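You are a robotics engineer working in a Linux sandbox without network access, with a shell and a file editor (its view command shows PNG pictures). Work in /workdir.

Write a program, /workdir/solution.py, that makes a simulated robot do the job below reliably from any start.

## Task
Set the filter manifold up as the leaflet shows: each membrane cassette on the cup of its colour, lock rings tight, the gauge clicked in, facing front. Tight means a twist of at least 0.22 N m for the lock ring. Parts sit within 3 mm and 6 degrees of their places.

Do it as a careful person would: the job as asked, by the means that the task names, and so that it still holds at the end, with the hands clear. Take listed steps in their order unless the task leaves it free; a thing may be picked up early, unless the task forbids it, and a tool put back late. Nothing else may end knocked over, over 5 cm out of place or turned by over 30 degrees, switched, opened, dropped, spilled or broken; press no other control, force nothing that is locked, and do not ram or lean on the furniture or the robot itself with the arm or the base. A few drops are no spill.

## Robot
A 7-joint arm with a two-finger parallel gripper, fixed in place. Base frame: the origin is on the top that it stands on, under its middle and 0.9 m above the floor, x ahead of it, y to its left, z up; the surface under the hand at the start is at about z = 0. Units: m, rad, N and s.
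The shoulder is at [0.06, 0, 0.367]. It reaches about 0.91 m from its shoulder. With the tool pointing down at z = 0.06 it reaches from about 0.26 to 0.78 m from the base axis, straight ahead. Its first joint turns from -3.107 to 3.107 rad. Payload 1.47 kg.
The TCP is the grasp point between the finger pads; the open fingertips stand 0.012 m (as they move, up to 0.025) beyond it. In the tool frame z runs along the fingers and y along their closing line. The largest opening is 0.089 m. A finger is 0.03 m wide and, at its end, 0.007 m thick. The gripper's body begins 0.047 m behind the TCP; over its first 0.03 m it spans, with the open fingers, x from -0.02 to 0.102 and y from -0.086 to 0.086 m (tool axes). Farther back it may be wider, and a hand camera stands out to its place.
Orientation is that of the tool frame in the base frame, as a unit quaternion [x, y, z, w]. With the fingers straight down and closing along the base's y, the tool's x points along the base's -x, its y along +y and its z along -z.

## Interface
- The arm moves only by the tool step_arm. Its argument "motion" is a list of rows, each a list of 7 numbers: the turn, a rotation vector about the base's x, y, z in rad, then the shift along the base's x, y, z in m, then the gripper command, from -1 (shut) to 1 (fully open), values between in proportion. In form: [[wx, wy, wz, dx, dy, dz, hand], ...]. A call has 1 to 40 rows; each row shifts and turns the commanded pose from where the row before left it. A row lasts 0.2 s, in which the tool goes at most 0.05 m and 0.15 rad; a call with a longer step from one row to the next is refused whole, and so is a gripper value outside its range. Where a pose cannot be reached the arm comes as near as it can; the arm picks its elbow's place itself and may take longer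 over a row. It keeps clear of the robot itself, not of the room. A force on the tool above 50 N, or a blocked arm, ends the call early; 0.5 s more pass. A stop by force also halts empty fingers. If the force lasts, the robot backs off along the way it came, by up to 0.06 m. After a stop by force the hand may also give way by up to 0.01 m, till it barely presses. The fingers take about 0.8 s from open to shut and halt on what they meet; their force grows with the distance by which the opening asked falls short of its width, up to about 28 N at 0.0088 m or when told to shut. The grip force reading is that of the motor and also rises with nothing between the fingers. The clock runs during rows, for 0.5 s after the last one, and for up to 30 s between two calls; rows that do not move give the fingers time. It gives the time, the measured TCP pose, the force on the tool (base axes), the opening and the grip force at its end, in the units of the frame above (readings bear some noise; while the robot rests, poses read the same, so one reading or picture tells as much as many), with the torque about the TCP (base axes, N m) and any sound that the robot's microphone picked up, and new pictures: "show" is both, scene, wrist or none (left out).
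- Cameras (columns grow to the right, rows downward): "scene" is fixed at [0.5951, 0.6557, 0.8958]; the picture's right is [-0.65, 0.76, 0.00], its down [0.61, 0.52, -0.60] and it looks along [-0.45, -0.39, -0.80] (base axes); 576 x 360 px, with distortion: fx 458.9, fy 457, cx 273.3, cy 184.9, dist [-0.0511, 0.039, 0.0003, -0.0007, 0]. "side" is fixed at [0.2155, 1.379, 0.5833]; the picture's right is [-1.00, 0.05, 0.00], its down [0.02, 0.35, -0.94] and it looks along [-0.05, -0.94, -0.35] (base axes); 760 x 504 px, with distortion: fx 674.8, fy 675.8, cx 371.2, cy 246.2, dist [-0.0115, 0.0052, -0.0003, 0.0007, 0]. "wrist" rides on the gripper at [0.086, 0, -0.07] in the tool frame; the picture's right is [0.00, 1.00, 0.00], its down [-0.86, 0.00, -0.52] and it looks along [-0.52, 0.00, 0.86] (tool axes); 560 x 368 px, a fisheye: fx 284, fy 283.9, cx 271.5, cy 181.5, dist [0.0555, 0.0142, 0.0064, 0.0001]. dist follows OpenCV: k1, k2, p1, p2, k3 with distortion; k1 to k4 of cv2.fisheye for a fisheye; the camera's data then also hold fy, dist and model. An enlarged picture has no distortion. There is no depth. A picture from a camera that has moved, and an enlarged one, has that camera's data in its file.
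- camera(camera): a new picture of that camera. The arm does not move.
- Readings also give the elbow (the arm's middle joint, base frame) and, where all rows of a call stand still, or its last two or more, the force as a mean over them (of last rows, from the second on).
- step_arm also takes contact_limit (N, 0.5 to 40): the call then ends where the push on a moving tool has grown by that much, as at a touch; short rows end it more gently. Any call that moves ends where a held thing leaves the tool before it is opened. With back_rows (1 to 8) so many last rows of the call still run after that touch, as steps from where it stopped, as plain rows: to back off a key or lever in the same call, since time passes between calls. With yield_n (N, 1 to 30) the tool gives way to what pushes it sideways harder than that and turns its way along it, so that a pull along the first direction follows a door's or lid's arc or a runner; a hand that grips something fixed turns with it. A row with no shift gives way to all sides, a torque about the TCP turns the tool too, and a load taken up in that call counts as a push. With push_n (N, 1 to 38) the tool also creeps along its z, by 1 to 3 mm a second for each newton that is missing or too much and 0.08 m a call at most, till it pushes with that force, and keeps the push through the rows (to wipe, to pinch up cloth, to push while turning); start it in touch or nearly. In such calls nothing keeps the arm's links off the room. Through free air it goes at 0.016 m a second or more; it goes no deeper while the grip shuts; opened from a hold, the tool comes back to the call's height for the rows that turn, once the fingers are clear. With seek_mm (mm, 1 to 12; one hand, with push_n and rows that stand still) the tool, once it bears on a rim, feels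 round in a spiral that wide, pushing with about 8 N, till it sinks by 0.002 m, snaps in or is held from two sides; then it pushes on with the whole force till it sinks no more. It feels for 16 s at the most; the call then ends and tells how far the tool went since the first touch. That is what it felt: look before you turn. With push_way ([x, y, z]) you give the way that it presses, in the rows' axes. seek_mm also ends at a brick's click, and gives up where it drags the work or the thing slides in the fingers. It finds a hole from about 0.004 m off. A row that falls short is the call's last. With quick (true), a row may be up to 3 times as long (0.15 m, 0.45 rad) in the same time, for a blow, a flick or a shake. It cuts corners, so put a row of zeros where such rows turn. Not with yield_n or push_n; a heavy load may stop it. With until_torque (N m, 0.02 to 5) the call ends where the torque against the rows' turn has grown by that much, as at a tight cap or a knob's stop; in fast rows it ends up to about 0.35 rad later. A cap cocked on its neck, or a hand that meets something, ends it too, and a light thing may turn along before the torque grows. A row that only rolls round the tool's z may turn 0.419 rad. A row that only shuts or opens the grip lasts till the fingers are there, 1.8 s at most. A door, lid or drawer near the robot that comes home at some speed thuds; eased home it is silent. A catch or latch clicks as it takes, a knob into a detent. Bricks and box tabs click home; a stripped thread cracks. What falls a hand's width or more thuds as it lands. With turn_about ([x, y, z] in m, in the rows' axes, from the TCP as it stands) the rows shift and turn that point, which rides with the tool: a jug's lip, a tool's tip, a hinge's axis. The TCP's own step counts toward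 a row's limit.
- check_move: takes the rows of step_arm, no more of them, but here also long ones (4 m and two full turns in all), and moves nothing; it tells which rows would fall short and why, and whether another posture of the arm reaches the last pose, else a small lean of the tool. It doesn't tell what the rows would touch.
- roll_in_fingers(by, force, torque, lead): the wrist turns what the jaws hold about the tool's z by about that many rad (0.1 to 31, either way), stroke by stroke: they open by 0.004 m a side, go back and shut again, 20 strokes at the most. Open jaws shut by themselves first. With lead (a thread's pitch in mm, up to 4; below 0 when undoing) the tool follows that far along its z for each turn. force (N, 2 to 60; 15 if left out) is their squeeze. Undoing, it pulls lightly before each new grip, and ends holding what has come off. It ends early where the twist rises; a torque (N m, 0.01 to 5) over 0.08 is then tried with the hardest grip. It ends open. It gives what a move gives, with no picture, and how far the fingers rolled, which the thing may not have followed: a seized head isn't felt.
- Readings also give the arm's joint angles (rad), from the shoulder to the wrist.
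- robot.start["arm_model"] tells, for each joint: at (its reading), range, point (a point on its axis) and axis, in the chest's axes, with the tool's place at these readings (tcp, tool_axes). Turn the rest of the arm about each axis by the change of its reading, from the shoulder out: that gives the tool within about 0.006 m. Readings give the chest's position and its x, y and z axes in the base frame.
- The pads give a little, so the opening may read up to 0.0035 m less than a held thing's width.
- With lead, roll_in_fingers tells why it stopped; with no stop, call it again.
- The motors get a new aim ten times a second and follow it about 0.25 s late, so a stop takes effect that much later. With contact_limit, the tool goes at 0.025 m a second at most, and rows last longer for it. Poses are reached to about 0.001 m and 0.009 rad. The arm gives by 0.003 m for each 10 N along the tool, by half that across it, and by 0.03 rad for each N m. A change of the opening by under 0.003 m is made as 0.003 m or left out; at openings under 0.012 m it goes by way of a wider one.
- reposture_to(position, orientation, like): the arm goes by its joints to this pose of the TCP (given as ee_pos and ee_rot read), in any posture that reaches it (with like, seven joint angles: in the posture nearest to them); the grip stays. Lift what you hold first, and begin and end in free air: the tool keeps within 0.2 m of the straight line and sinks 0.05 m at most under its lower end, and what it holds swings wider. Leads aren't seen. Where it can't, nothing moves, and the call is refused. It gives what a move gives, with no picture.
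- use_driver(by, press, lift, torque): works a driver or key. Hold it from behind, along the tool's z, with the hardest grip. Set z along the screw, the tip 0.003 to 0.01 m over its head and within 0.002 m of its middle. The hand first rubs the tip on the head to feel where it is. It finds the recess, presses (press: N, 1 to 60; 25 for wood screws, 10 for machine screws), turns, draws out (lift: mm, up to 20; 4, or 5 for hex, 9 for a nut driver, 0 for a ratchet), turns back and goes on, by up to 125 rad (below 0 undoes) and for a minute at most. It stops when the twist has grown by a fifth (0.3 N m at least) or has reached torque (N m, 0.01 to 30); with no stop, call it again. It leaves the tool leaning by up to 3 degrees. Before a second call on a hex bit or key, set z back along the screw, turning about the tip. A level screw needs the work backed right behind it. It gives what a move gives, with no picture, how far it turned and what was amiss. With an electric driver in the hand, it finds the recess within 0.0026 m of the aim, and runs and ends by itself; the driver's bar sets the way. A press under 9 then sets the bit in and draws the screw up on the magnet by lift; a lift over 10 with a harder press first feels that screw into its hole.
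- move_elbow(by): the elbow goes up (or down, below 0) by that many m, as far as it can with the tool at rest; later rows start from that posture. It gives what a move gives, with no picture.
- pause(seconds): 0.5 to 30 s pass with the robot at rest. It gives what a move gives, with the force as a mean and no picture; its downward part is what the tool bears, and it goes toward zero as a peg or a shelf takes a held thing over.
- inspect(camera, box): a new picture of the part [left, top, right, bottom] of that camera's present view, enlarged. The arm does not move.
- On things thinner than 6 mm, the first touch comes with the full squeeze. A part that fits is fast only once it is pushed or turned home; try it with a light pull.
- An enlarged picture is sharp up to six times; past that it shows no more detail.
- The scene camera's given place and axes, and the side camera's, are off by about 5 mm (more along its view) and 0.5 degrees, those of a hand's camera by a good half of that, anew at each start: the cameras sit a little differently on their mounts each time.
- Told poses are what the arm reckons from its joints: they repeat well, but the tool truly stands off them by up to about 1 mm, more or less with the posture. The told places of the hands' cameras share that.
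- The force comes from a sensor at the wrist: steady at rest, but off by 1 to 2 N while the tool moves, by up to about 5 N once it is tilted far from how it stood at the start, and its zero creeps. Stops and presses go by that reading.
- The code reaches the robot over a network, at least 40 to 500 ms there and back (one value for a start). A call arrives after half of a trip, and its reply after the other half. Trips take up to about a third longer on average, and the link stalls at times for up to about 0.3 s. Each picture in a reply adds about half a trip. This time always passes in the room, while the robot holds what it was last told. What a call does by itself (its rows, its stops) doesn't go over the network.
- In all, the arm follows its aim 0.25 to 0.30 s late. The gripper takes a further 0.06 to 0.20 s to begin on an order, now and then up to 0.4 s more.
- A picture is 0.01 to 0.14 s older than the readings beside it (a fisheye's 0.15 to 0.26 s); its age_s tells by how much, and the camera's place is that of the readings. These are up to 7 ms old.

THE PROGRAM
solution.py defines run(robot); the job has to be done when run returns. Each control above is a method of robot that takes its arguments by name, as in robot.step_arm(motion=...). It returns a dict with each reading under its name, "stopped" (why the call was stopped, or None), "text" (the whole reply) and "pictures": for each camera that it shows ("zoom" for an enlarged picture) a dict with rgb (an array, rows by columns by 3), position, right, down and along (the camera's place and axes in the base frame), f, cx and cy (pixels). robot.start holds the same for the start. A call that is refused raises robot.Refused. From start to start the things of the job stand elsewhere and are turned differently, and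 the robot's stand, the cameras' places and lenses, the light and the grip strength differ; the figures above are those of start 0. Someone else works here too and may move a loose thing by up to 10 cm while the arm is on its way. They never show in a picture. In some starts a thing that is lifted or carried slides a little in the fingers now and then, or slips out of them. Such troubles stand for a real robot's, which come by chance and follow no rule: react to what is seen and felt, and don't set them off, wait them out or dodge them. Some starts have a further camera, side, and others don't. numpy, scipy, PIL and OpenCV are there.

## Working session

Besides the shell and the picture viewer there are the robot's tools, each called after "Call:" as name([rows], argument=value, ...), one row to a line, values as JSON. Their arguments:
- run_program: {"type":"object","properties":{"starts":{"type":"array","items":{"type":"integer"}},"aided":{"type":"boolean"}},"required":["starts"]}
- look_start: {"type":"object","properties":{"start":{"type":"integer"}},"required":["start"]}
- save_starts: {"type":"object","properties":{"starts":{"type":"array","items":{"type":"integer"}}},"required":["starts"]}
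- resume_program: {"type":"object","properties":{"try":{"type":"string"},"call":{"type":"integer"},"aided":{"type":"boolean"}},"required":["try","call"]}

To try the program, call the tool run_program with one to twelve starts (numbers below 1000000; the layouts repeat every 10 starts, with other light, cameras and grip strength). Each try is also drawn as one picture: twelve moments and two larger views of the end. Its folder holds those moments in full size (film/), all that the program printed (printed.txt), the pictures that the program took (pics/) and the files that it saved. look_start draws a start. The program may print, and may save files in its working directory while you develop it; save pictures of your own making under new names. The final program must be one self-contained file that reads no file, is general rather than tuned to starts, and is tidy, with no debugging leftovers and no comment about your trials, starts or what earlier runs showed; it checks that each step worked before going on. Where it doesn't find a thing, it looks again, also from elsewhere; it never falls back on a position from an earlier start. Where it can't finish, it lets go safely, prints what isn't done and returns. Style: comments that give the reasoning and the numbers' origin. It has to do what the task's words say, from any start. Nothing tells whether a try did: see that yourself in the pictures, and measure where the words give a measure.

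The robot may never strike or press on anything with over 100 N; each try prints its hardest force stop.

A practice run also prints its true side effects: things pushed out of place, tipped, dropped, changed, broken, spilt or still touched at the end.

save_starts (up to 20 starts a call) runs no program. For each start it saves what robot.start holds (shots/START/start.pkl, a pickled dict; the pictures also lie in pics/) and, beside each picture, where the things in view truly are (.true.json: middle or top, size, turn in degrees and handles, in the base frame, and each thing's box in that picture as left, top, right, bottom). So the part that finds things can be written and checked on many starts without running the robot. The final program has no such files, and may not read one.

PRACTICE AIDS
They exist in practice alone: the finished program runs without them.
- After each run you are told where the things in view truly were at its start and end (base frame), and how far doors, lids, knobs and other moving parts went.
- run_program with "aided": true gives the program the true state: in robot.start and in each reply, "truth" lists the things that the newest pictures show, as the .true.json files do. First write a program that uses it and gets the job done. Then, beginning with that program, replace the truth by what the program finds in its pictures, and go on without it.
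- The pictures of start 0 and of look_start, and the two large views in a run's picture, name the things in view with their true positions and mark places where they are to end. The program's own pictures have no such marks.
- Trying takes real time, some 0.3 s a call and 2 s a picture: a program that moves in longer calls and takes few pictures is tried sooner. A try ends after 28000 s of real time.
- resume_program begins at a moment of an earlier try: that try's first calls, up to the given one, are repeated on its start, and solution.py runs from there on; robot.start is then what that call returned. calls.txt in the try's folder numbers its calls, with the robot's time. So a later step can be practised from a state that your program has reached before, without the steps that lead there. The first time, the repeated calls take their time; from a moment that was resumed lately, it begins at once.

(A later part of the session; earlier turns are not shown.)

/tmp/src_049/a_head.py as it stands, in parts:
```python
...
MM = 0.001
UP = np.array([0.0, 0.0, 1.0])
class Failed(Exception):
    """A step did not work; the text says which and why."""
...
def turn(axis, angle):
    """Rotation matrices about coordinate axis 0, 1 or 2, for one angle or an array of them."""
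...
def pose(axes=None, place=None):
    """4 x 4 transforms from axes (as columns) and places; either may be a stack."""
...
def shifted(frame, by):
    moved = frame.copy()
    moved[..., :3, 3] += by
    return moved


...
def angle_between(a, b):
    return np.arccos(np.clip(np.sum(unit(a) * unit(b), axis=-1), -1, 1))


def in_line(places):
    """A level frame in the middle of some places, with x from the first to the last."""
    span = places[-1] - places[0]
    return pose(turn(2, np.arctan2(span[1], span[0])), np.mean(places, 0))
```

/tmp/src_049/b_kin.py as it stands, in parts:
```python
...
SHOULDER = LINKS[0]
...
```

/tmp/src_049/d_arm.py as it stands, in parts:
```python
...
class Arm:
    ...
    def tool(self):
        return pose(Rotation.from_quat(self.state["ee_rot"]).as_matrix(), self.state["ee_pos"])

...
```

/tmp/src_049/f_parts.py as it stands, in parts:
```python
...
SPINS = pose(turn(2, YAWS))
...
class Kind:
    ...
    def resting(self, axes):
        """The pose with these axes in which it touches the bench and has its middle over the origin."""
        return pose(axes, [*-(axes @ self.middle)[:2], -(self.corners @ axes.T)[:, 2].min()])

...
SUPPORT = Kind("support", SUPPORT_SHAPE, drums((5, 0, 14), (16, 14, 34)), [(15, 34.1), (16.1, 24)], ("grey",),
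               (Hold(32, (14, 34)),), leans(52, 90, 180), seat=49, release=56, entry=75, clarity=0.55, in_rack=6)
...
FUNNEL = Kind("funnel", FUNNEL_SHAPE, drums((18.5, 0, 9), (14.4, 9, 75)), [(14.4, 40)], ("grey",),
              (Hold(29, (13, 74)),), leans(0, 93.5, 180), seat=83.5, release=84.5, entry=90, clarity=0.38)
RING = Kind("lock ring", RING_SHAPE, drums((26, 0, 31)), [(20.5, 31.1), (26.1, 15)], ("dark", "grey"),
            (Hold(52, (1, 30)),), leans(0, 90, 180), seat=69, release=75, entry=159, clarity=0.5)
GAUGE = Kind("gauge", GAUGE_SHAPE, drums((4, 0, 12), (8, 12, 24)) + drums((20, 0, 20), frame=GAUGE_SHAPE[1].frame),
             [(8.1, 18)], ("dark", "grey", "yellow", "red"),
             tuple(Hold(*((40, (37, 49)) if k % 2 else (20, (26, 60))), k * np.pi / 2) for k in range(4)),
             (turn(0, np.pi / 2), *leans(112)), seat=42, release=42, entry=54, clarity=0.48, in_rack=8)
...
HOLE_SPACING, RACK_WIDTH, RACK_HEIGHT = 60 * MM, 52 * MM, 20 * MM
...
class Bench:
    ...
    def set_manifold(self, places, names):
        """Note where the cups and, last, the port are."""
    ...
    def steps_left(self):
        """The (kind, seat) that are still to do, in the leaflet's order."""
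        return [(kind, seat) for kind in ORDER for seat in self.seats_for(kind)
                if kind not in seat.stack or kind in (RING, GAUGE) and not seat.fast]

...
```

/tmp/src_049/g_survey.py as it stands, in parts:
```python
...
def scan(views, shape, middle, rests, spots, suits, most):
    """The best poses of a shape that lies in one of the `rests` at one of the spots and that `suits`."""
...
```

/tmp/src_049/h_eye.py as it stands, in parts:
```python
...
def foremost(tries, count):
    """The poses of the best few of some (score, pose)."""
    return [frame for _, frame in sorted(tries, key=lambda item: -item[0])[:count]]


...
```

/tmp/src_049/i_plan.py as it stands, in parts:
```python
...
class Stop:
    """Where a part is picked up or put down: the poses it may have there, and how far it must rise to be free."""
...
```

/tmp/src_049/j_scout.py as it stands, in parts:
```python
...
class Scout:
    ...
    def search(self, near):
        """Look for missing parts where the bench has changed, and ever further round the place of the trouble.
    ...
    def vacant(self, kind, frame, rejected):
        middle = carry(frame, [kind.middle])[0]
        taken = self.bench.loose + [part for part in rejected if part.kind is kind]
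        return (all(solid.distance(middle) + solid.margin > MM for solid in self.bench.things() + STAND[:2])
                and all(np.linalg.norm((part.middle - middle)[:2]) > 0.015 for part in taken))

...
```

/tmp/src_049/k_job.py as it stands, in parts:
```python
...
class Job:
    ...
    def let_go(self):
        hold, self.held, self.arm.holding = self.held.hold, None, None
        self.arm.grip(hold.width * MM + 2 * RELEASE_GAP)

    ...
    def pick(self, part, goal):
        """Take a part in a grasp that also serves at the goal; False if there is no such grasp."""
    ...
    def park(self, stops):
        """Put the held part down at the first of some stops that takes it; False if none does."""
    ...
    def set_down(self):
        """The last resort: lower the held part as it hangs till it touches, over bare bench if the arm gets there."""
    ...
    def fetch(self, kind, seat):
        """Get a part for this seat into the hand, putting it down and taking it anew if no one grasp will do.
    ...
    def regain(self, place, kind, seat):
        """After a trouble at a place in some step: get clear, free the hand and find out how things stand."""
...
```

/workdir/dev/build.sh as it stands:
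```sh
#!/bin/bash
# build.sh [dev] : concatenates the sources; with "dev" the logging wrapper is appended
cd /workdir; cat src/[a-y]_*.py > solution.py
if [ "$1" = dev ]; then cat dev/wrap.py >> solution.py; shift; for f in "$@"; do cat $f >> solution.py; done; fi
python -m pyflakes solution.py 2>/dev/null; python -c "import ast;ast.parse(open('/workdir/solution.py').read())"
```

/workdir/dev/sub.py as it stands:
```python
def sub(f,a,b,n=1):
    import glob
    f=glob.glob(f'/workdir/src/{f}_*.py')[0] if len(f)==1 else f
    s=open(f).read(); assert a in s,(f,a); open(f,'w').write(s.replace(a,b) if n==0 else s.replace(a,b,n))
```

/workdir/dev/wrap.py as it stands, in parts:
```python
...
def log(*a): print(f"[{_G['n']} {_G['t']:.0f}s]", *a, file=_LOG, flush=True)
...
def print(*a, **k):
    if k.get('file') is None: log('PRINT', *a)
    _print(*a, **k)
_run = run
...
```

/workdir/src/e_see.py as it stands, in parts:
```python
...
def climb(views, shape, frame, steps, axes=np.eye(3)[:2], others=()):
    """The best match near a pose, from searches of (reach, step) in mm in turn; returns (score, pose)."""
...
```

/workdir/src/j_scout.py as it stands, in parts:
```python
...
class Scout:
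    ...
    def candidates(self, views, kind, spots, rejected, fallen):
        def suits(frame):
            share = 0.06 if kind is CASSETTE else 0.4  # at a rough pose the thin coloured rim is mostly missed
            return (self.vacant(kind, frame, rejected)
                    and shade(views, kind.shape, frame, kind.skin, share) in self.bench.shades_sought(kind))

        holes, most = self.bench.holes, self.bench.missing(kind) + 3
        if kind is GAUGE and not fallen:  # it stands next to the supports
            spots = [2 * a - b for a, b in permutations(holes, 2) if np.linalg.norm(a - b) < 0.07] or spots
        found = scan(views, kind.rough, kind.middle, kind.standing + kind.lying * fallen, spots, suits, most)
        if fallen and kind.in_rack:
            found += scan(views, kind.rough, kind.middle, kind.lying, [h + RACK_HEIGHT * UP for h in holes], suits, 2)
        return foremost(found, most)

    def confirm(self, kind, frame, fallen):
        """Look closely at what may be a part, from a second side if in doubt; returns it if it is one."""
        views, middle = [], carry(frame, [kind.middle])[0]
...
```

Call:
run_program(starts=[60,61,62,63,64,65,66,77,68,69], aided=true)

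```text
start 60: the program ran to its end; ended at 1180 s after 693 calls; force stops 0; side effects: none; picture: runs/049_start60/film.png
truly, at the start (base frame, m): filter manifold middle [0.26, 0.082, 0.038], turned -92.0 degrees; filter support middle [0.133, -0.146, 0.023], turned -107.0 degrees; blue membrane cassette middle [0.113, 0.269, 0.006], turned -69.0 degrees; filter funnel middle [0.233, 0.321, 0.038], turned -81.0 degrees; filter support middle [0.115, -0.203, 0.023], turned -107.0 degrees; yellow membrane cassette middle [0.088, 0.449, 0.006], turned -60.0 degrees; filter funnel middle [0.295, 0.318, 0.038], turned -108.0 degrees; filter support middle [0.098, -0.26, 0.023], turned -107.0 degrees; red membrane cassette middle [0.163, 0.292, 0.006], turned -80.0 degrees; filter funnel middle [0.164, 0.486, 0.038], turned -94.0 degrees; lock ring middle [0.227, -0.141, 0.016], turned -69.0 degrees; lock ring middle [0.326, -0.179, 0.016], turned -124.0 degrees; lock ring middle [0.233, -0.27, 0.016], turned -58.0 degrees; vacuum gauge middle [0.08, -0.318, 0.04], turned -107.0 degrees; filter manifold leaflet middle [0.506, 0.166, 0.133], turned -108.0 degrees
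truly, at the end (base frame, m): filter manifold middle [0.259, 0.082, 0.038], turned -92.0 degrees; filter support middle [0.256, -0.018, 0.066], turned -50.0 degrees; blue membrane cassette middle [0.261, 0.161, 0.084], turned -171.0 degrees; filter funnel middle [0.255, -0.018, 0.121], turned -155.0 degrees; filter support middle [0.259, 0.072, 0.066], turned 12.0 degrees; yellow membrane cassette middle [0.259, 0.072, 0.084], turned -123.0 degrees; filter funnel middle [0.258, 0.073, 0.121], turned -154.0 degrees; filter support middle [0.261, 0.161, 0.066], turned -6.0 degrees; red membrane cassette middle [0.256, -0.018, 0.084], turned -150.0 degrees; filter funnel middle [0.261, 0.161, 0.121], turned -140.0 degrees; lock ring middle [0.256, -0.018, 0.084], turned -96.0 degrees; lock ring middle [0.261, 0.162, 0.084], turned -87.0 degrees; lock ring middle [0.259, 0.072, 0.084], turned 9.0 degrees; vacuum gauge middle [0.255, -0.07, 0.074], turned -92.0 degrees; filter manifold leaflet middle [0.506, 0.166, 0.133], turned -108.0 degrees; stem holder middle [0.106, -0.232, 0.01], turned -107.0 degrees
The manifold is set up.

start 61: the program ran to its end; ended at 1231 s after 729 calls; force stops 0; side effects: none; picture: runs/049_start61/film.png
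truly, at the start (base frame, m): filter manifold middle [0.291, 0.098, 0.038], turned -115.0 degrees; blue membrane cassette middle [0.125, 0.249, 0.006], turned -86.0 degrees; filter funnel middle [0.317, 0.324, 0.038], turned -77.0 degrees; filter support middle [0.112, -0.205, 0.023], turned -60.0 degrees; yellow membrane cassette middle [0.164, 0.363, 0.006], turned -94.0 degrees; filter funnel middle [0.243, 0.39, 0.038], turned -67.0 degrees; filter support middle [0.142, -0.256, 0.023], turned -60.0 degrees; red membrane cassette middle [0.079, 0.284, 0.006], turned -56.0 degrees; filter funnel middle [0.359, 0.493, 0.038], turned -115.0 degrees; lock ring middle [0.266, -0.159, 0.016], turned -102.0 degrees; lock ring middle [0.348, -0.21, 0.016], turned -67.0 degrees; lock ring middle [0.261, -0.322, 0.016], turned -107.0 degrees; vacuum gauge middle [0.173, -0.308, 0.04], turned -60.0 degrees; ball pot middle [0.207, 0.632, 0.018], turned -82.0 degrees; lock nut middle [0.31, 0.68, 0.011], turned -90.0 degrees
truly, at the end (base frame, m): filter manifold middle [0.291, 0.098, 0.038], turned -114.0 degrees; blue membrane cassette middle [0.324, 0.171, 0.084], turned -89.0 degrees; filter funnel middle [0.25, 0.007, 0.121], turned -145.0 degrees; yellow membrane cassette middle [0.287, 0.089, 0.084], turned -158.0 degrees; filter funnel middle [0.287, 0.089, 0.121], turned -78.0 degrees; filter support middle [0.324, 0.171, 0.066], turned -13.0 degrees; red membrane cassette middle [0.249, 0.007, 0.084], turned -132.0 degrees; filter funnel middle [0.324, 0.171, 0.121], turned -109.0 degrees; lock ring middle [0.249, 0.007, 0.084], turned -146.0 degrees; lock ring middle [0.287, 0.089, 0.084], turned -52.0 degrees; lock ring middle [0.324, 0.171, 0.084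], turned 30.0 degrees; vacuum gauge middle [0.228, -0.04, 0.074], turned -114.0 degrees; stem holder middle [0.127, -0.231, 0.01], turned -60.0 degrees; filter manifold leaflet middle [0.565, 0.055, 0.133], turned -102.0 degrees
cassette (blue): the fingers did not close on the part
The manifold is set up.

start 62: the program ran to its end; ended at 1158 s after 709 calls; force stops 0; side effects: none; picture: runs/049_start62/film.png
truly, at the start (base frame, m): filter manifold middle [0.472, -0.157, 0.038], turned -24.0 degrees; filter support middle [0.566, -0.394, 0.023], turned -26.0 degrees; blue membrane cassette middle [0.318, 0.112, 0.006], turned -36.0 degrees; filter funnel middle [0.355, 0.039, 0.038], turned -72.0 degrees; filter support middle [0.62, -0.42, 0.023], turned -26.0 degrees; yellow membrane cassette middle [0.201, 0.027, 0.006], turned -34.0 degrees; filter funnel middle [0.302, 0.186, 0.038], turned -53.0 degrees; filter support middle [0.673, -0.447, 0.023], turned -26.0 degrees; red membrane cassette middle [0.2, -0.067, 0.006], turned -8.0 degrees; filter funnel middle [0.195, 0.191, 0.038], turned -49.0 degrees; lock ring middle [0.728, -0.179, 0.016], turned -57.0 degrees; lock ring middle [0.691, -0.264, 0.016], turned -57.0 degrees; lock ring middle [0.837, -0.268, 0.016], turned -56.0 degrees; vacuum gauge middle [0.727, -0.473, 0.04], turned -26.0 degrees; filter manifold leaflet middle [0.63, 0.102, 0.133], turned -38.0 degrees
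truly, at the end (base frame, m): filter manifold middle [0.472, -0.156, 0.038], turned -24.0 degrees; filter support middle [0.563, -0.197, 0.066], turned 17.0 degrees; blue membrane cassette middle [0.398, -0.124, 0.084], turned -14.0 degrees; filter funnel middle [0.481, -0.16, 0.121], turned -144.0 degrees; filter support middle [0.481, -0.16, 0.066], turned -36.0 degrees; yellow membrane cassette middle [0.481, -0.16, 0.084], turned 22.0 degrees; filter funnel middle [0.398, -0.124, 0.121], turned -153.0 degrees; filter support middle [0.399, -0.124, 0.066], turned -158.0 degrees; red membrane cassette middle [0.563, -0.197, 0.084], turned -113.0 degrees; filter funnel middle [0.563, -0.196, 0.121], turned -149.0 degrees; lock ring middle [0.481, -0.16, 0.084], turned -147.0 degrees; lock ring middle [0.563, -0.197, 0.084], turned -60.0 degrees; lock ring middle [0.399, -0.124, 0.084], turned -155.0 degrees; vacuum gauge middle [0.611, -0.218, 0.074], turned -24.0 degrees; stem holder middle [0.646, -0.433, 0.01], turned -26.0 degrees; filter manifold leaflet middle [0.63, 0.102, 0.133], turned -38.0 degrees
The manifold is set up.

start 63: the program ran to its end; ended at 1340 s after 668 calls; force stops 0; side effects: none; picture: runs/049_start63/film.png
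truly, at the start (base frame, m): filter manifold middle [0.309, 0.091, 0.038], turned -85.0 degrees; filter support middle [0.175, -0.184, 0.023], turned -106.0 degrees; blue membrane cassette middle [0.148, 0.362, 0.006], turned -110.0 degrees; filter funnel middle [0.273, 0.3, 0.038], turned -94.0 degrees; filter support middle [0.158, -0.241, 0.023], turned -106.0 degrees; yellow membrane cassette middle [0.051, 0.405, 0.006], turned -100.0 degrees; filter funnel middle [0.373, 0.315, 0.038], turned -105.0 degrees; filter support middle [0.141, -0.299, 0.023], turned -106.0 degrees; red membrane cassette middle [0.171, 0.256, 0.006], turned -65.0 degrees; filter funnel middle [0.267, 0.452, 0.038], turned -69.0 degrees; lock ring middle [0.333, -0.139, 0.016], turned -94.0 degrees; lock ring middle [0.294, -0.222, 0.016], turned -102.0 degrees; lock ring middle [0.267, -0.332, 0.016], turned -61.0 degrees; vacuum gauge middle [0.124, -0.356, 0.04], turned -106.0 degrees; filter manifold leaflet middle [0.541, 0.046, 0.133], turned -76.0 degrees
truly, at the end (base frame, m): filter manifold middle [0.309, 0.091, 0.038], turned -85.0 degrees; filter support middle [0.317, -0.009, 0.066], turned -102.0 degrees; blue membrane cassette middle [0.302, 0.17, 0.084], turned 169.0 degrees; filter funnel middle [0.316, -0.009, 0.121], turned 131.0 degrees; filter support middle [0.309, 0.081, 0.066], turned -12.0 degrees; yellow membrane cassette middle [0.31, 0.081, 0.084], turned -148.0 degrees; filter funnel middle [0.309, 0.081, 0.121], turned -115.0 degrees; filter support middle [0.302, 0.171, 0.066], turned -104.0 degrees; red membrane cassette middle [0.316, -0.009, 0.084], turned -86.0 degrees; filter funnel middle [0.302, 0.17, 0.121], turned -141.0 degrees;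 lock ring middle [0.317, -0.009, 0.084], turned -131.0 degrees; lock ring middle [0.31, 0.081, 0.084], turned -43.0 degrees; lock ring middle [0.302, 0.171, 0.084], turned 15.0 degrees; vacuum gauge middle [0.321, -0.061, 0.074], turned -85.0 degrees; filter manifold leaflet middle [0.541, 0.046, 0.133], turned -76.0 degrees; stem holder middle [0.149, -0.27, 0.01], turned -106.0 degrees
The manifold is set up.

start 64: the program ran to its end; ended at 1464 s after 749 calls; force stops 0; side effects: none; picture: runs/049_start64/film.png
truly, at the start (base frame, m): filter manifold middle [0.286, 0.244, 0.038], turned -88.0 degrees; filter support middle [0.189, 0.069, 0.023], turned -94.0 degrees; blue membrane cassette middle [0.279, 0.538, 0.006], turned -94.0 degrees; filter funnel middle [0.131, 0.42, 0.038], turned -98.0 degrees; filter support middle [0.184, 0.009, 0.023], turned -94.0 degrees; yellow membrane cassette middle [0.081, 0.58, 0.006], turned -91.0 degrees; filter funnel middle [0.298, 0.456, 0.038], turned -70.0 degrees; filter support middle [0.18, -0.051, 0.023], turned -94.0 degrees; red membrane cassette middle [0.119, 0.488, 0.006], turned -97.0 degrees; filter funnel middle [0.388, 0.608, 0.038], turned -115.0 degrees; lock ring middle [0.3, 0.018, 0.016], turned -91.0 degrees; lock ring middle [0.305, -0.051, 0.016], turned -92.0 degrees; lock ring middle [0.389, -0.093, 0.016], turned -78.0 degrees; vacuum gauge middle [0.176, -0.111, 0.04], turned -94.0 degrees
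truly, at the end (base frame, m): filter manifold middle [0.286, 0.244, 0.038], turned -88.0 degrees; filter support middle [0.283, 0.324, 0.066], turned 27.0 degrees; blue membrane cassette middle [0.283, 0.324, 0.084], turned -118.0 degrees; filter funnel middle [0.29, 0.144, 0.121], turned -125.0 degrees; filter support middle [0.29, 0.144, 0.066], turned -63.0 degrees; yellow membrane cassette middle [0.286, 0.234, 0.084], turned 155.0 degrees; filter funnel middle [0.286, 0.234, 0.121], turned -135.0 degrees; filter support middle [0.286, 0.234, 0.066], turned -124.0 degrees; red membrane cassette middle [0.29, 0.144, 0.084], turned -148.0 degrees; filter funnel middle [0.283, 0.324, 0.121], turned -85.0 degrees; lock ring middle [0.29, 0.144, 0.084], turned 163.0 degrees; lock ring middle [0.286, 0.234, 0.084], turned -168.0 degrees; lock ring middle [0.283, 0.324, 0.084], turned -30.0 degrees; vacuum gauge middle [0.292, 0.092, 0.074], turned -88.0 degrees; filter manifold leaflet middle [0.502, 0.203, 0.133], turned -99.0 degrees; stem holder middle [0.182, -0.021, 0.01], turned -94.0 degrees
cassette (yellow): the fingers did not close on the part
lock ring (blue): the part slipped out of the fingers
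The manifold is set up.

start 65: the program ran to its end; ended at 1205 s after 686 calls; force stops 0; side effects: none; picture: runs/049_start65/film.png
truly, at the start (base frame, m): filter manifold middle [0.313, 0.261, 0.038], turned -87.0 degrees; filter support middle [0.2, 0.154, 0.023], turned -93.0 degrees; blue membrane cassette middle [0.078, 0.515, 0.006], turned -56.0 degrees; filter funnel middle [0.267, 0.519, 0.038], turned -119.0 degrees; filter support middle [0.198, 0.094, 0.023], turned -93.0 degrees; yellow membrane cassette middle [0.122, 0.612, 0.006], turned -114.0 degrees; filter funnel middle [0.236, 0.589, 0.038], turned -51.0 degrees; filter support middle [0.195, 0.034, 0.023], turned -93.0 degrees; red membrane cassette middle [0.14, 0.44, 0.006], turned -88.0 degrees; filter funnel middle [0.297, 0.674, 0.038], turned -66.0 degrees; lock ring middle [0.359, 0.027, 0.016], turned -84.0 degrees; lock ring middle [0.312, -0.052, 0.016], turned -109.0 degrees; lock ring middle [0.184, -0.177, 0.016], turned -94.0 degrees; vacuum gauge middle [0.192, -0.026, 0.04], turned -93.0 degrees; filter manifold leaflet middle [0.551, 0.237, 0.133], turned -93.0 degrees; stem holder middle [0.196, 0.064, 0.01], turned -93.0 degrees
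truly, at the end (base frame, m): filter manifold middle [0.313, 0.26, 0.038], turned -87.0 degrees; filter support middle [0.31, 0.34, 0.066], turned -120.0 degrees; blue membrane cassette middle [0.31, 0.34, 0.084], turned -121.0 degrees; filter funnel middle [0.319, 0.16, 0.121], turned 153.0 degrees; filter support middle [0.314, 0.251, 0.066], turned -106.0 degrees; yellow membrane cassette middle [0.314, 0.25, 0.084], turned -120.0 degrees; filter funnel middle [0.315, 0.25, 0.121], turned -109.0 degrees; filter support middle [0.319, 0.161, 0.066], turned -120.0 degrees; red membrane cassette middle [0.319, 0.16, 0.084], turned -140.0 degrees; filter funnel middle [0.31, 0.34, 0.121], turned 177.0 degrees; lock ring middle [0.309, 0.34, 0.084], turned -86.0 degrees; lock ring middle [0.314, 0.25, 0.084], turned -125.0 degrees; lock ring middle [0.319, 0.16, 0.084], turned -38.0 degrees; vacuum gauge middle [0.321, 0.109, 0.074], turned -86.0 degrees; filter manifold leaflet middle [0.551, 0.237, 0.133], turned -93.0 degrees; stem holder middle [0.197, 0.064, 0.01], turned -92.0 degrees
The manifold is set up.

start 66: the program ran to its end; ended at 1520 s after 723 calls; force stops 0; side effects: none; picture: runs/049_start66/film.png
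truly, at the start (base frame, m): filter manifold middle [0.232, 0.087, 0.038], turned -97.0 degrees; filter support middle [0.108, -0.162, 0.023], turned -114.0 degrees; blue membrane cassette middle [0.196, 0.379, 0.006], turned -78.0 degrees; filter funnel middle [0.243, 0.307, 0.038], turned -98.0 degrees; filter support middle [0.084, -0.217, 0.023], turned -114.0 degrees; yellow membrane cassette middle [0.256, 0.434, 0.006], turned -104.0 degrees; filter funnel middle [0.361, 0.415, 0.038], turned -92.0 degrees; filter support middle [0.06, -0.272, 0.023], turned -114.0 degrees; red membrane cassette middle [0.097, 0.258, 0.006], turned -119.0 degrees; filter funnel middle [0.226, 0.501, 0.038], turned -79.0 degrees; lock ring middle [0.376, -0.169, 0.016], turned -65.0 degrees; lock ring middle [0.214, -0.18, 0.016], turned -74.0 degrees; lock ring middle [0.223, -0.315, 0.016], turned -99.0 degrees; vacuum gauge middle [0.036, -0.327, 0.04], turned -114.0 degrees; ball pot middle [0.207, 0.632, 0.018], turned -82.0 degrees; lock nut middle [0.31, 0.68, 0.011], turned -90.0 degrees
truly, at the end (base frame, m): filter manifold middle [0.231, 0.088, 0.038], turned -97.0 degrees; filter support middle [0.218, -0.011, 0.066], turned -1.0 degrees; blue membrane cassette middle [0.242, 0.167, 0.084], turned -93.0 degrees; filter funnel middle [0.218, -0.011, 0.121], turned 107.0 degrees; filter support middle [0.23, 0.078, 0.066], turned -1.0 degrees; yellow membrane cassette middle [0.23, 0.078, 0.084], turned -170.0 degrees; filter funnel middle [0.23, 0.078, 0.121], turned 140.0 degrees; filter support middle [0.242, 0.167, 0.066], turned 74.0 degrees; red membrane cassette middle [0.218, -0.011, 0.084], turned 46.0 degrees; filter funnel middle [0.242, 0.167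, 0.121], turned -129.0 degrees; lock ring middle [0.242, 0.167, 0.084], turned -31.0 degrees; lock ring middle [0.218, -0.012, 0.084], turned -73.0 degrees; lock ring middle [0.23, 0.078, 0.084], turned -66.0 degrees; vacuum gauge middle [0.212, -0.063, 0.074], turned -97.0 degrees; filter manifold leaflet middle [0.482, 0.125, 0.133], turned -76.0 degrees; stem holder middle [0.072, -0.244, 0.01], turned -114.0 degrees
The manifold is set up.

start 77: the program ran to its end; ended at 1343 s after 764 calls; force stops 0; side effects: none; picture: runs/049_start77/film.png
truly, at the start (base frame, m): filter manifold middle [0.312, -0.05, 0.038], turned -87.0 degrees; filter support middle [0.123, -0.185, 0.023], turned -88.0 degrees; blue membrane cassette middle [0.121, 0.26, 0.006], turned -122.0 degrees; filter funnel middle [0.292, 0.157, 0.038], turned -104.0 degrees; filter support middle [0.126, -0.245, 0.023], turned -88.0 degrees; yellow membrane cassette middle [0.115, 0.352, 0.006], turned -114.0 degrees; filter funnel middle [0.241, 0.289, 0.038], turned -73.0 degrees; filter support middle [0.128, -0.305, 0.023], turned -88.0 degrees; red membrane cassette middle [0.207, 0.152, 0.006], turned -63.0 degrees; filter funnel middle [0.35, 0.302, 0.038], turned -54.0 degrees; lock ring middle [0.207, -0.198, 0.016], turned -88.0 degrees; lock ring middle [0.315, -0.332, 0.016], turned -122.0 degrees; lock ring middle [0.372, -0.451, 0.016], turned -84.0 degrees; vacuum gauge middle [0.131, -0.365, 0.04], turned -88.0 degrees; filter manifold leaflet middle [0.481, -0.061, 0.133], turned -90.0 degrees
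truly, at the end (base frame, m): filter manifold middle [0.312, -0.05, 0.038], turned -87.0 degrees; filter support middle [0.317, -0.151, 0.066], turned -69.0 degrees; blue membrane cassette middle [0.309, 0.03, 0.084], turned 158.0 degrees; filter funnel middle [0.317, -0.151, 0.121], turned 123.0 degrees; filter support middle [0.313, -0.061, 0.066], turned -24.0 degrees; yellow membrane cassette middle [0.313, -0.061, 0.084], turned 43.0 degrees; filter funnel middle [0.313, -0.061, 0.121], turned 152.0 degrees; filter support middle [0.308, 0.03, 0.066], turned 51.0 degrees; red membrane cassette middle [0.317, -0.151, 0.084], turned -143.0 degrees; filter funnel middle [0.309, 0.03, 0.121], turned -99.0 degrees; lock ring middle [0.317, -0.15, 0.084], turned -91.0 degrees; lock ring middle [0.313, -0.06, 0.084], turned -177.0 degrees; lock ring middle [0.309, 0.03, 0.084], turned 1.0 degrees; vacuum gauge middle [0.319, -0.202, 0.074], turned -88.0 degrees; filter manifold leaflet middle [0.481, -0.061, 0.133], turned -90.0 degrees; stem holder middle [0.127, -0.275, 0.01], turned -88.0 degrees
The manifold is set up.

start 68: the program ran to its end; ended at 1303 s after 794 calls; force stops 0; side effects: none; picture: runs/049_start68/film.png
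truly, at the start (base frame, m): filter manifold middle [0.224, -0.21, 0.038], turned -109.0 degrees; filter support middle [0.148, -0.435, 0.023], turned -75.0 degrees; blue membrane cassette middle [0.173, 0.053, 0.006], turned -54.0 degrees; filter funnel middle [0.369, 0.007, 0.038], turned -103.0 degrees; filter support middle [0.164, -0.493, 0.023], turned -75.0 degrees; yellow membrane cassette middle [0.31, 0.105, 0.006], turned -52.0 degrees; filter funnel middle [0.236, 0.089, 0.038], turned -91.0 degrees; filter support middle [0.18, -0.551, 0.023], turned -75.0 degrees; red membrane cassette middle [0.292, 0.028, 0.006], turned -90.0 degrees; filter funnel middle [0.384, 0.166, 0.038], turned -105.0 degrees; lock ring middle [0.382, -0.433, 0.016], turned -79.0 degrees; lock ring middle [0.298, -0.509, 0.016], turned -113.0 degrees; lock ring middle [0.369, -0.654, 0.016], turned -101.0 degrees; vacuum gauge middle [0.196, -0.608, 0.04], turned -75.0 degrees; filter manifold leaflet middle [0.568, -0.326, 0.133], turned -102.0 degrees
truly, at the end (base frame, m): filter manifold middle [0.223, -0.209, 0.038], turned -108.0 degrees; filter support middle [0.22, -0.218, 0.066], turned -47.0 degrees; blue membrane cassette middle [0.248, -0.133, 0.084], turned -127.0 degrees; filter funnel middle [0.219, -0.218, 0.121], turned 163.0 degrees; filter support middle [0.248, -0.133, 0.066], turned -25.0 degrees; yellow membrane cassette middle [0.22, -0.218, 0.084], turned 148.0 degrees; filter funnel middle [0.192, -0.304, 0.121], turned 159.0 degrees; filter support middle [0.192, -0.304, 0.066], turned -97.0 degrees; red membrane cassette middle [0.192, -0.304, 0.084], turned -174.0 degrees; filter funnel middle [0.248, -0.133, 0.121], turned 178.0 degrees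; lock ring middle [0.192, -0.304, 0.084], turned -146.0 degrees; lock ring middle [0.22, -0.218, 0.084], turned -14.0 degrees; lock ring middle [0.248, -0.132, 0.084], turned 167.0 degrees; vacuum gauge middle [0.176, -0.353, 0.074], turned -109.0 degrees; stem holder middle [0.172, -0.522, 0.01], turned -75.0 degrees
support (blue): the part slipped out of the fingers
lock ring (red): the part slipped out of the fingers
The manifold is set up.

start 69: the program ran to its end; ended at 1136 s after 691 calls; force stops 0; side effects: none; picture: runs/049_start69/film.png
truly, at the start (base frame, m): filter manifold middle [0.216, 0.286, 0.038], turned -109.0 degrees; filter support middle [0.169, 0.018, 0.023], turned -87.0 degrees; blue membrane cassette middle [0.238, 0.593, 0.006], turned -102.0 degrees; filter funnel middle [0.388, 0.511, 0.038], turned -109.0 degrees; filter support middle [0.172, -0.042, 0.023], turned -87.0 degrees; yellow membrane cassette middle [0.089, 0.51, 0.006], turned -58.0 degrees; filter funnel middle [0.355, 0.608, 0.038], turned -115.0 degrees; filter support middle [0.176, -0.102, 0.023], turned -87.0 degrees; red membrane cassette middle [0.198, 0.533, 0.006], turned -104.0 degrees; filter funnel middle [0.303, 0.543, 0.038], turned -57.0 degrees; lock ring middle [0.344, 0.027, 0.016], turned -81.0 degrees; lock ring middle [0.422, 0.012, 0.016], turned -109.0 degrees; lock ring middle [0.274, -0.168, 0.016], turned -121.0 degrees; vacuum gauge middle [0.179, -0.162, 0.04], turned -87.0 degrees; filter manifold leaflet middle [0.586, 0.287, 0.133], turned -102.0 degrees
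truly, at the end (base frame, m): filter manifold middle [0.216, 0.286, 0.038], turned -110.0 degrees; filter support middle [0.183, 0.192, 0.066], turned -46.0 degrees; blue membrane cassette middle [0.244, 0.362, 0.084], turned -144.0 degrees; filter funnel middle [0.213, 0.277, 0.121], turned -128.0 degrees; filter support middle [0.213, 0.276, 0.066], turned -135.0 degrees; yellow membrane cassette middle [0.213, 0.276, 0.084], turned -132.0 degrees; filter funnel middle [0.244, 0.361, 0.121], turned 180.0 degrees; filter support middle [0.243, 0.361, 0.066], turned -92.0 degrees; red membrane cassette middle [0.183, 0.192, 0.084], turned -136.0 degrees; filter funnel middle [0.183, 0.192, 0.121], turned -143.0 degrees; lock ring middle [0.213, 0.276, 0.084], turned -16.0 degrees; lock ring middle [0.243, 0.361, 0.084], turned -47.0 degrees; lock ring middle [0.183, 0.191, 0.084], turned -107.0 degrees; vacuum gauge middle [0.165, 0.142, 0.074], turned -110.0 degrees; stem holder middle [0.174, -0.072, 0.01], turned -87.0 degrees
The manifold is set up.
```

```bash
cd /workdir; cat > dev/margins.py <<'EOF'
import re,sys,glob
for d in sorted(sum([glob.glob(f'/workdir/runs/{a}*') for a in sys.argv[1:]],[])):
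    L=open(d+'/log.txt').read().splitlines(); step=''; out=[]; tw=[]; held=[]; 
    for l in L:
        n=l.split()[0][1:] if l.startswith('[') else ''
        if '=== fit' in l: step=l.split('fit ')[1]
        m=re.search(r'go_in short (\S+) F \[(.*?)\] miss \[(.*?)\]',l)
        if m:
            s=float(m[1]); miss=max(abs(float(x)) for x in m[3].split())
            if (s>1.7 and not step.startswith('gauge')) or miss>2: out.append(f'{n}:{step} short {s} miss {miss}')
        if 'screw' in l: tw.append(l.split()[3][:4])
        m=re.search(r'locate_held.* q (\S+) moved \[(.*?)\].* err \[(.*?)\]',l)
        if m:
            e=max(abs(float(x)) for x in m[3].split())
            if e>2.2 or float(m[1])<.42: out.append(f'{n}:{step} held q {m[1]} err {e}')
        if 'look_on' in l and 'sits False' in l: out.append(f'{n}:{step} not sits')
        if 'confirm None' in l: out.append(f'{n}:noconfirm')
        if 'travel False' in l: out.append(f'{n}:{step} noway')
        if 'NONE seat' in l: out.append(f'{n}:{step} nograsp')
        if 'PRINT' in l and 'set up' not in l: out.append(f'{n}:P '+l.split('PRINT')[1][:50])
        if '] press' in l: out.append('press'+l.split('press')[1].split('F')[0])
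        if 'squeeze' in l:
            F=[abs(float(x)) for x in re.search(r'F \[(.*?)\]',l)[1].split(',')]
            if max(F)>6: out.append(f'{n}:{step} sqF {max(F)}')
    print(d[-7:],'tw',*tw,L[-1].split(']')[1][:12],'|',' ; '.join(out))
EOF
python dev/margins.py 049
```

```text
start60 tw 0.42 0.39 0.50  cpu 184.917 | 415:lock ring blue short 2.5 miss 0.8 ; press True sunk -1.8 
start61 tw 0.40 0.43 0.37  cpu 197.274 | 224:P  cassette (blue): the fingers did not close on the ; press True sunk -1.3 
start62 tw 0.48 0.42 0.36  cpu 191.951 | 105:noconfirm ; 335:funnel blue short 2.0 miss 0.5 ; 422:lock ring blue short 2.0 miss 0.4 ; 587:lock ring red short 1.8 miss 0.6 ; 648:gauge port nograsp ; press True sunk -2.3 
start63 tw 0.39 0.43 0.42  cpu 165.201 | press True sunk -2.0 
start64 tw 0.43 0.37 0.37  cpu 206.229 | 264:P  cassette (yellow): the fingers did not close on t ; 437:P  lock ring (blue): the part slipped out of the fin ; 651:lock ring red short 2.9 miss 0.7 ; press True sunk -0.7 
start65 tw 0.37 0.37 0.41  cpu 172.656 | 567:lock ring red short 1.8 miss 0.1 ; press True sunk -1.8 
start66 tw 0.36 0.45 0.41  cpu 197.962 | 435:lock ring blue short 2.1 miss 0.4 ; 530:lock ring yellow short 2.2 miss 0.3 ; 617:lock ring red short 1.8 miss 0.3 ; 670:lock ring red sqF 6.6 ; press True sunk -2.8 
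start68 tw 0.44 0.36 0.37  cpu 243.774 | 136:P  support (blue): the part slipped out of the finge ; 213:support red nograsp ; 416:funnel yellow held q 0.32 err 0.4 ; 486:lock ring blue short 4.8 miss 0.5 ; 497:lock ring blue short 2.0 miss 0.2 ; 655:P  lock ring (red): the part slipped out of the fing ; 696:lock ring red short 2.9 miss 0.2 ; press True sunk -0.6 
start69 tw 0.39 0.37 0.39  cpu 173.135 | 492:lock ring yellow short 1.9 miss 0.4 ; 573:lock ring red short 2.1 miss 0.3 ; press True sunk -1.4 
start77 tw 0.39 0.37 0.42  cpu 211.108 | 110:noconfirm ; 113:noconfirm ; 119:noconfirm ; 122:noconfirm ; 186:noconfirm ; 189:noconfirm ; 192:noconfirm ; 490:lock ring blue short 1.8 miss 0.3 ; 586:lock ring yellow short 1.8 miss 0.5 ; press True sunk -0.6 
```

```bash
cd /workdir; grep "candidates\|confirm\|sweep\|calibrate\|take_stock" runs/049_start77/log.txt | cut -c1-230; grep "   fit" runs/049_start77/log.txt | awk -F'[[ ]' '$2>=105 && $2<=200' | cut -c1-170 | head -40
```

```text
[49 59s] sweep 14 (1s)
[76 121s] calibrate 15 mount [-0.1  0.2 -2.2] [-0.5 -0.6 -2.9] places [[308.7, 30.5, 61.2], [312.4, -59.9, 61.1], [316.2, -150.4, 61.1], [318.5, -202.5, 45.6]] (0s)
[76 121s] calibrate 16 mount [-0.5  0.7 -1.8] [ 1.9  1.7 -0.9] places [[308.6, 30.4, 60.8], [312.3, -59.9, 61.0], [316.1, -150.2, 61.0], [318.2, -202.2, 46.1]] (0s)
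[76 121s] candidates cassette spots 162 [[120.0, 261.0, 6.0, 0], [114.0, 353.0, 6.0, 0], [208.0, 152.0, 6.0, 0]] (9s)
[80 157s] confirm cassette blue mid [120.8 259.9   5.4] tilt 0.2 cassette err [-0.2 -0.1 -0.6] truetilt 0 (1s)
[83 160s] confirm cassette yellow mid [114.8 351.4   5.4] tilt 0.2 cassette err [-0.2 -0.6 -0.6] truetilt 0 (1s)
[86 165s] confirm cassette red mid [207.  151.4   5.4] tilt 0.1 cassette err [ 0.  -0.6 -0.6] truetilt 0 (1s)
[86 165s] candidates lock ring spots 162 [[314.0, -331.0, 16.0, 0], [371.0, -451.0, 16.0, 0], [206.0, -197.0, 16.0, 0], [126.0, -238.0, 16.0, 0], [128.0, -311.0, 16.0, 0], [124.0, -179.0, 16.0, 0]] (10s)
[92 184s] confirm lock ring grey mid [ 314.6 -331.5   15.3] tilt 0.0 lock ring err [-0.4  0.5 -0.7] truetilt 0 (1s)
[95 189s] confirm lock ring grey mid [ 372.1 -451.1   15.2] tilt 0.1 lock ring err [ 0.1 -0.1 -0.8] truetilt 0 (0s)
[98 195s] confirm lock ring grey mid [ 207.2 -197.4   15.4] tilt 0.0 lock ring err [ 0.2  0.6 -0.6] truetilt 0 (0s)
[98 195s] candidates support spots 162 [[128.0, -305.0, 23.0, 0], [126.0, -244.0, 23.0, 0], [122.0, -185.0, 23.0, 0], [289.0, 164.0, 23.0, 0], [339.0, 62.0, 23.0, 0], [348.0, 305.0, 23.0, 0]] (4s)
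[101 203s] confirm support grey mid [ 128.2 -305.    22.9] tilt 0.1 support err [ 0.2 -0.  -0.1] truetilt 0 (0s)
[104 207s] confirm support grey mid [ 125.8 -245.    22.8] tilt 0.1 support err [-0.2  0.  -0.2] truetilt 0 (0s)
[107 211s] confirm support grey mid [ 123.1 -185.1   22.8] tilt 0.2 support err [ 0.1 -0.1 -0.2] truetilt 0 (0s)
[107 211s] candidates gauge spots 162 [[108.0, -365.0, 40.0, 0], [97.0, -337.0, 40.0, 0], [151.0, -325.0, 40.0, 0], [130.0, -387.0, 40.0, 0]] (1s)
[110 216s] confirm None (1s)
[113 220s] confirm None (1s)
[119 230s] confirm None (2s)
[122 234s] confirm None (1s)
[122 234s] candidates funnel spots 162 [[350.0, 302.0, 38.0, 0], [240.0, 289.0, 38.0, 0], [291.0, 158.0, 38.0, 0], [216.0, 466.0, 38.0, 0], [277.0, -191.0, 38.0, 0]] (5s)
[128 250s] confirm funnel grey mid [348.3 301.9  37.5] tilt 0.1 funnel err [-1.7 -0.1 -0.5] truetilt 0 (1s)
[131 253s] confirm funnel grey mid [239.8 288.2  37.4] tilt 0.0 funnel err [-1.2 -0.8 -0.6] truetilt 0 (1s)
[134 257s] confirm funnel grey mid [291.3 157.3  37.6] tilt 0.1 funnel err [-0.7  0.3 -0.4] truetilt 0 (1s)
[134 257s] take_stock missing [0, 0, 0, 0, 1] leaflets 2 (41s)
[180 316s] sweep 13 (2s)
[180 316s] candidates gauge spots 267 [[97.0, -339.0, 40.0, 0], [160.0, -353.0, 40.0, 0], [151.0, -323.0, 40.0, 0], [134.0, -365.0, 40.0, 0]] (2s)
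[186 351s] confirm None (3s)
[189 356s] confirm None (1s)
[192 360s] confirm None (1s)
[198 369s] confirm gauge dark mid [ 130.9 -364.8   39.3] tilt 0.1 gauge err [-0.1  0.2 -0.7] truetilt 0 (2s)
[198 369s] take_stock missing [0, 0, 0, 0, 0] leaflets 4 (9s)
[107 211s]    fit locate/<genexpr> [39] q 0.89 at [ 123.  -185.1    5.8] tilt 0.2 support err [ 0.1 -0.1 -0.2] truetilt 0
[107 211s]    fit locate/<genexpr> [39] q 0.89 at [ 123.  -185.1    5.8] tilt 0.2 support err [ 0.1 -0.1 -0.2] truetilt 0
[110 216s]    fit locate/<genexpr> [40] q 0.13 at [ 110.4 -367.1    8. ] tilt 0.2 gauge err [-20.6  -2.   -0.5] truetilt 0
[110 216s]    fit locate/<genexpr> [40] q 0.14 at [ 109.1 -365.7    8.1] tilt 0.3 gauge err [-21.7  -0.6  -0.4] truetilt 0
[110 216s]    fit locate/<genexpr> [40] q 0.13 at [ 122.3 -369.4    7.9] tilt 0.2 gauge err [-8.8 -4.5 -0.6] truetilt 0
[110 216s]    fit locate/<genexpr> [40] q 0.11 at [ 109.1 -366.     8. ] tilt 0.4 gauge err [-21.8  -1.2  -0.5] truetilt 0
[113 220s]    fit locate/<genexpr> [41] q 0.15 at [ 101.3 -325.     8.1] tilt 0.2 gauge err [-29.6  40.   -0.4] truetilt 0
[113 220s]    fit locate/<genexpr> [41] q 0.08 at [  98.  -336.8    8. ] tilt 0.4 gauge err [-33.1  28.4  -0.5] truetilt 0
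[113 220s]    fit locate/<genexpr> [41] q 0.11 at [  90.7 -342.8    8. ] tilt 0.7 gauge err [-40.7  22.1  -0.5] truetilt 0
[113 220s]    fit locate/<genexpr> [41] q 0.04 at [  98.  -336.7    7.9] tilt 0.8 gauge err [-33.4  28.3  -0.6] truetilt 0
[116 224s]    fit locate/<genexpr> [42] q 0.13 at [ 137.9 -330.9    7.9] tilt 0.3 gauge err [ 7.  34.  -0.6] truetilt 0
[116 224s]    fit locate/<genexpr> [42] q 0.10 at [ 150.9 -326.1    7.9] tilt 0.6 gauge err [19.6 38.9 -0.6] truetilt 0
[116 224s]    fit locate/<genexpr> [42] q 0.20 at [ 145.1 -329.8    8.2] tilt 0.1 gauge err [14.1 35.2 -0.3] truetilt 0
[116 224s]    fit locate/<genexpr> [42] q 0.09 at [ 150.8 -325.5    8.1] tilt 0.5 gauge err [19.6 39.6 -0.4] truetilt 0
[119 230s]    fit locate/<genexpr> [42, 43] q 0.07 at [ 154.3 -332.8    8. ] tilt 0.4 gauge err [23.5 32.2 -0.5] truetilt 0
[119 230s]    fit locate/<genexpr> [42, 43] q 0.07 at [ 151.3 -325.3    7.3] tilt 1.0 gauge err [19.8 39.9 -1.2] truetilt 0
[119 230s]    fit locate/<genexpr> [42, 43] q 0.11 at [ 141.3 -330.4    8.2] tilt 0.4 gauge err [10.1 34.5 -0.3] truetilt 0
[119 230s]    fit locate/<genexpr> [42, 43] q 0.07 at [ 150.8 -324.1    7.2] tilt 1.3 gauge err [19.1 41.2 -1.3] truetilt 0
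[122 234s]    fit locate/<genexpr> [44] q 0.06 at [ 120.9 -382.4    8. ] tilt 1.0 gauge err [-10.6 -17.6  -0.5] truetilt 0
[122 234s]    fit locate/<genexpr> [44] q 0.03 at [ 130.2 -386.9    8. ] tilt 0.5 gauge err [ -0.5 -22.1  -0.5] truetilt 0
[122 234s]    fit locate/<genexpr> [44] q 0.08 at [ 121.3 -382.5    8. ] tilt 0.4 gauge err [ -9.7 -17.3  -0.5] truetilt 0
[122 234s]    fit locate/<genexpr> [44] q 0.06 at [ 130.9 -387.5    7.9] tilt 0.2 gauge err [ -0.1 -22.4  -0.6] truetilt 0
[128 250s]    fit locate/<genexpr> [45] q 0.77 at [348.3 301.8   0. ] tilt 0.1 funnel err [-1.7 -0.1 -0.5] truetilt 0
[128 250s]    fit locate/<genexpr> [45] q 0.67 at [348.6 301.8  -0.2] tilt 0.1 funnel err [-1.5 -0.1 -0.7] truetilt 0
[131 253s]    fit locate/<genexpr> [46] q 0.73 at [239.7 288.2  -0. ] tilt 0.0 funnel err [-1.3 -0.8 -0.5] truetilt 0
[131 253s]    fit locate/<genexpr> [46] q 0.73 at [239.7 288.2  -0.1] tilt 0.0 funnel err [-1.2 -0.8 -0.6] truetilt 0
[134 257s]    fit locate/<genexpr> [47] q 0.64 at [291.4 157.2   0. ] tilt 0.2 funnel err [-0.7  0.2 -0.5] truetilt 0
[134 257s]    fit locate/<genexpr> [47] q 0.64 at [291.3 157.3   0.1] tilt 0.1 funnel err [-0.7  0.3 -0.4] truetilt 0
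[183 344s]    fit locate/<genexpr> [61] q 0.17 at [  88.3 -351.5    7.9] tilt 0.2 gauge err [-42.8  13.6  -0.6] truetilt 0
[183 344s]    fit locate/<genexpr> [61] q 0.06 at [  96.4 -338.4    8. ] tilt 0.3 gauge err [-34.6  26.4  -0.5] truetilt 0
[183 344s]    fit locate/<genexpr> [61] q 0.20 at [  87.1 -351.4    8. ] tilt 0.2 gauge err [-43.7  13.6  -0.5] truetilt 0
[183 344s]    fit locate/<genexpr> [61] q 0.04 at [  96.2 -338.8    8. ] tilt 1.2 gauge err [-34.3  25.8  -0.5] truetilt 0
[186 351s]    fit locate/<genexpr> [61, 62] q 0.09 at [  84.5 -351.     8.3] tilt 0.8 gauge err [-46.1  14.1  -0.2] truetilt 0
[186 351s]    fit locate/<genexpr> [61, 62] q 0.03 at [  96.4 -338.8    8.2] tilt 0.4 gauge err [-34.7  26.5  -0.3] truetilt 0
[186 351s]    fit locate/<genexpr> [61, 62] q 0.12 at [  87.3 -350.5    8.2] tilt 0.3 gauge err [-43.7  14.3  -0.3] truetilt 0
[186 351s]    fit locate/<genexpr> [61, 62] q 0.05 at [  95.5 -339.1    8.4] tilt 1.9 gauge err [-34.4  25.9  -0.1] truetilt 0
[189 356s]    fit locate/<genexpr> [63] q 0.12 at [ 155.2 -357.     7.9] tilt 0.3 gauge err [24.1  8.  -0.6] truetilt 0
[189 356s]    fit locate/<genexpr> [63] q 0.07 at [ 160.7 -353.     8.1] tilt 0.3 gauge err [29.6 12.  -0.4] truetilt 0
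[189 356s]    fit locate/<genexpr> [63] q 0.07 at [ 155.2 -357.7    7.9] tilt 0.6 gauge err [24.5  7.3 -0.6] truetilt 0
[189 356s]    fit locate/<genexpr> [63] q 0.06 at [ 160.9 -353.4    8.1] tilt 0.8 gauge err [29.4 11.7 -0.4] truetilt 0
```

```bash
cd /workdir; cat > /tmp/e7.py <<'EOF'
exec(open('/workdir/dev/sub.py').read())
sub('j','''        if kind is GAUGE and not fallen:  # it stands next to the supports
            spots = [2 * a - b for a, b in permutations(holes, 2) if np.linalg.norm(a - b) < 0.07] or spots
        found = scan(views, kind.rough, kind.middle, kind.standing + kind.lying * fallen, spots, suits, most)
''','''        found = scan(views, kind.rough, kind.middle, kind.standing + kind.lying * fallen, spots, suits, most)
        if kind.in_rack and not fallen:  # the rack's next holes go first, as a dark gauge hardly shows against it
            for a, b in permutations(holes, 2):
                frame = pose(in_line([a, b])[:3, :3], 2 * a - b + kind.in_rack * MM * UP)
                if np.linalg.norm(a - b) < HOLE_SPACING + 0.01 and self.vacant(kind, frame, rejected):
                    found.append((1 + climb(views, kind.rough, frame, [(2, 2)])[0], frame))
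''')
sub('j','''        return foremost(found, most)''','''        return foremost(found, most + 2 * bool(kind.in_rack))''')
EOF
python /tmp/e7.py; (python dev/regress.py 049_start60 049_start62 > /tmp/r1.txt 2>&1 &); python dev/regress.py 049_start77 049_start65; sleep 10; cat /tmp/r1.txt; grep "candidates\|confirm" runs/049_start62/log.txt | cut -c1-200 | sed -n 9,18p
```

```text
049_start77 ['blue', 'yellow', 'red'] 0mm 23s spots 163 | cassette +++ | lock ring +++ | support +++ | gauge + | funnel +++ 68s
049_start65 ['blue', 'yellow', 'red'] 2mm 20s spots 186 | cassette +++ | lock ring +++ | support +++ | gauge + | funnel +++ 72s
049_start60 ['blue', 'yellow', 'red'] 2mm 23s spots 181 | cassette +++ | lock ring +++ | support +++ | gauge + | funnel +++ 70s
[93 172s] candidates support spots 194 [[565.0, -393.0, 23.0, 0], [670.0, -446.0, 23.0, 0], [617.0, -420.0, 23.0, 0], [301.0, 190.0, 23.0, 0], [355.0, 46.0, 23.0, 0], [546.0, -379.0, 23.0, 0]] (8s)
[96 184s] confirm support grey mid [ 564.7 -393.3   22.7] tilt 0.2 support err [-1.3  0.7 -0.3] truetilt 0 (0s)
[99 188s] confirm support grey mid [ 672.3 -445.9   22.5] tilt 0.3 support err [-0.7  1.1 -0.5] truetilt 0 (0s)
[102 191s] confirm support grey mid [ 618.5 -419.4   22.6] tilt 0.3 support err [-1.5  0.6 -0.4] truetilt 0 (0s)
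[102 191s] candidates gauge spots 194 [[654.0, -434.0, 40.0, 0], [720.0, -470.0, 40.0, 0], [648.0, -468.0, 40.0, 0], [545.0, -349.0, 40.0, 0]] (1s)
[105 194s] confirm None (1s)
[111 206s] confirm gauge dark mid [ 725.8 -472.3   39.3] tilt 0.2 gauge err [-1.2  0.7 -0.7] truetilt 0 (2s)
[111 206s] candidates funnel spots 194 [[300.0, 186.0, 38.0, 0], [355.0, 40.0, 38.0, 0], [192.0, 192.0, 38.0, 0], [510.0, 90.0, 38.0, 0], [153.0, 154.0, 38.0, 0], [350.0, -144.0, 38.0, 0]] (6s)
[117 222s] confirm funnel grey mid [301.  185.6  37.5] tilt 0.2 funnel err [-1.  -0.4 -0.5] truetilt 0 (1s)
[120 226s] confirm funnel grey mid [354.3  38.9  37.7] tilt 0.2 funnel err [-0.7 -0.1 -0.3] truetilt 0 (1s)
```

```bash
cd /workdir; cat > /tmp/xflip.py <<'EOF'
def _put(job, kind, tilt, want):
    for attempt in range(2):
        parts = [p for p in job.bench.loose if p.kind is kind]
        part = min(parts, key=lambda p: (round(p.frame[2, 2], 1), -np.linalg.norm(p.middle - SHOULDER)))
        if np.degrees(angle_between(part.frame[:3, 2], UP)) > want - 10: return
        log('=== put', kind.name, tilt)
        frames = (SPINS @ kind.resting(turn(0 if kind is GAUGE else 1, np.radians(tilt))) @ SPINS[:24:12, None]).reshape(-1, 4, 4)
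        try:
            for stop in [Stop(shifted(frames, spot + drop * UP), steady=False) for drop in (0, .005) for spot in job.planner.spots(part)]:
                if job.pick(part, stop):
                    if not job.park([stop]): raise Failed('no park')
                    break
        except Failed as t:
            log('PUT FAILED', t); place = job.arm.tool[:3, 3]
            if isinstance(t, Slipped): job.let_go()
            job.regain(place, *job.bench.steps_left()[0])
def experiment(robot):
    _G['cpu'] = 2200; _G['calls'] = 1300
    survey = Scout.survey
    def survey2(scout):
        survey(scout); job = _G['job']; b = job.bench
        if b.seats[1].frame[1, 3] < 0:
            _put(job, SUPPORT, 90, 80); _put(job, SUPPORT, 160, 180); _put(job, RING, 90, 90); _put(job, RING, 150, 180); _put(job, FUNNEL, 80, 90)
            Job.tighten = lambda s, seat: setattr(seat, 'fast', True)
        else:
            log('=== test set_down'); job.fetch(SUPPORT, b.seats[0]); job.set_down(); scout.search(job.arm.tool[:3, 3])
            log('=== test shift'); b.set_manifold([s.frame[:3, 3] + [.02, .05, 0] for s in b.seats], [s.name for s in b.seats])
            press = Job.press
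            def press2(s, tool, force):
                Job.press = press; return False
            Job.press = press2
    Scout.survey = survey2; _run(robot)
EOF
dev/build.sh dev /tmp/xflip.py
```

```text
(no output)
```

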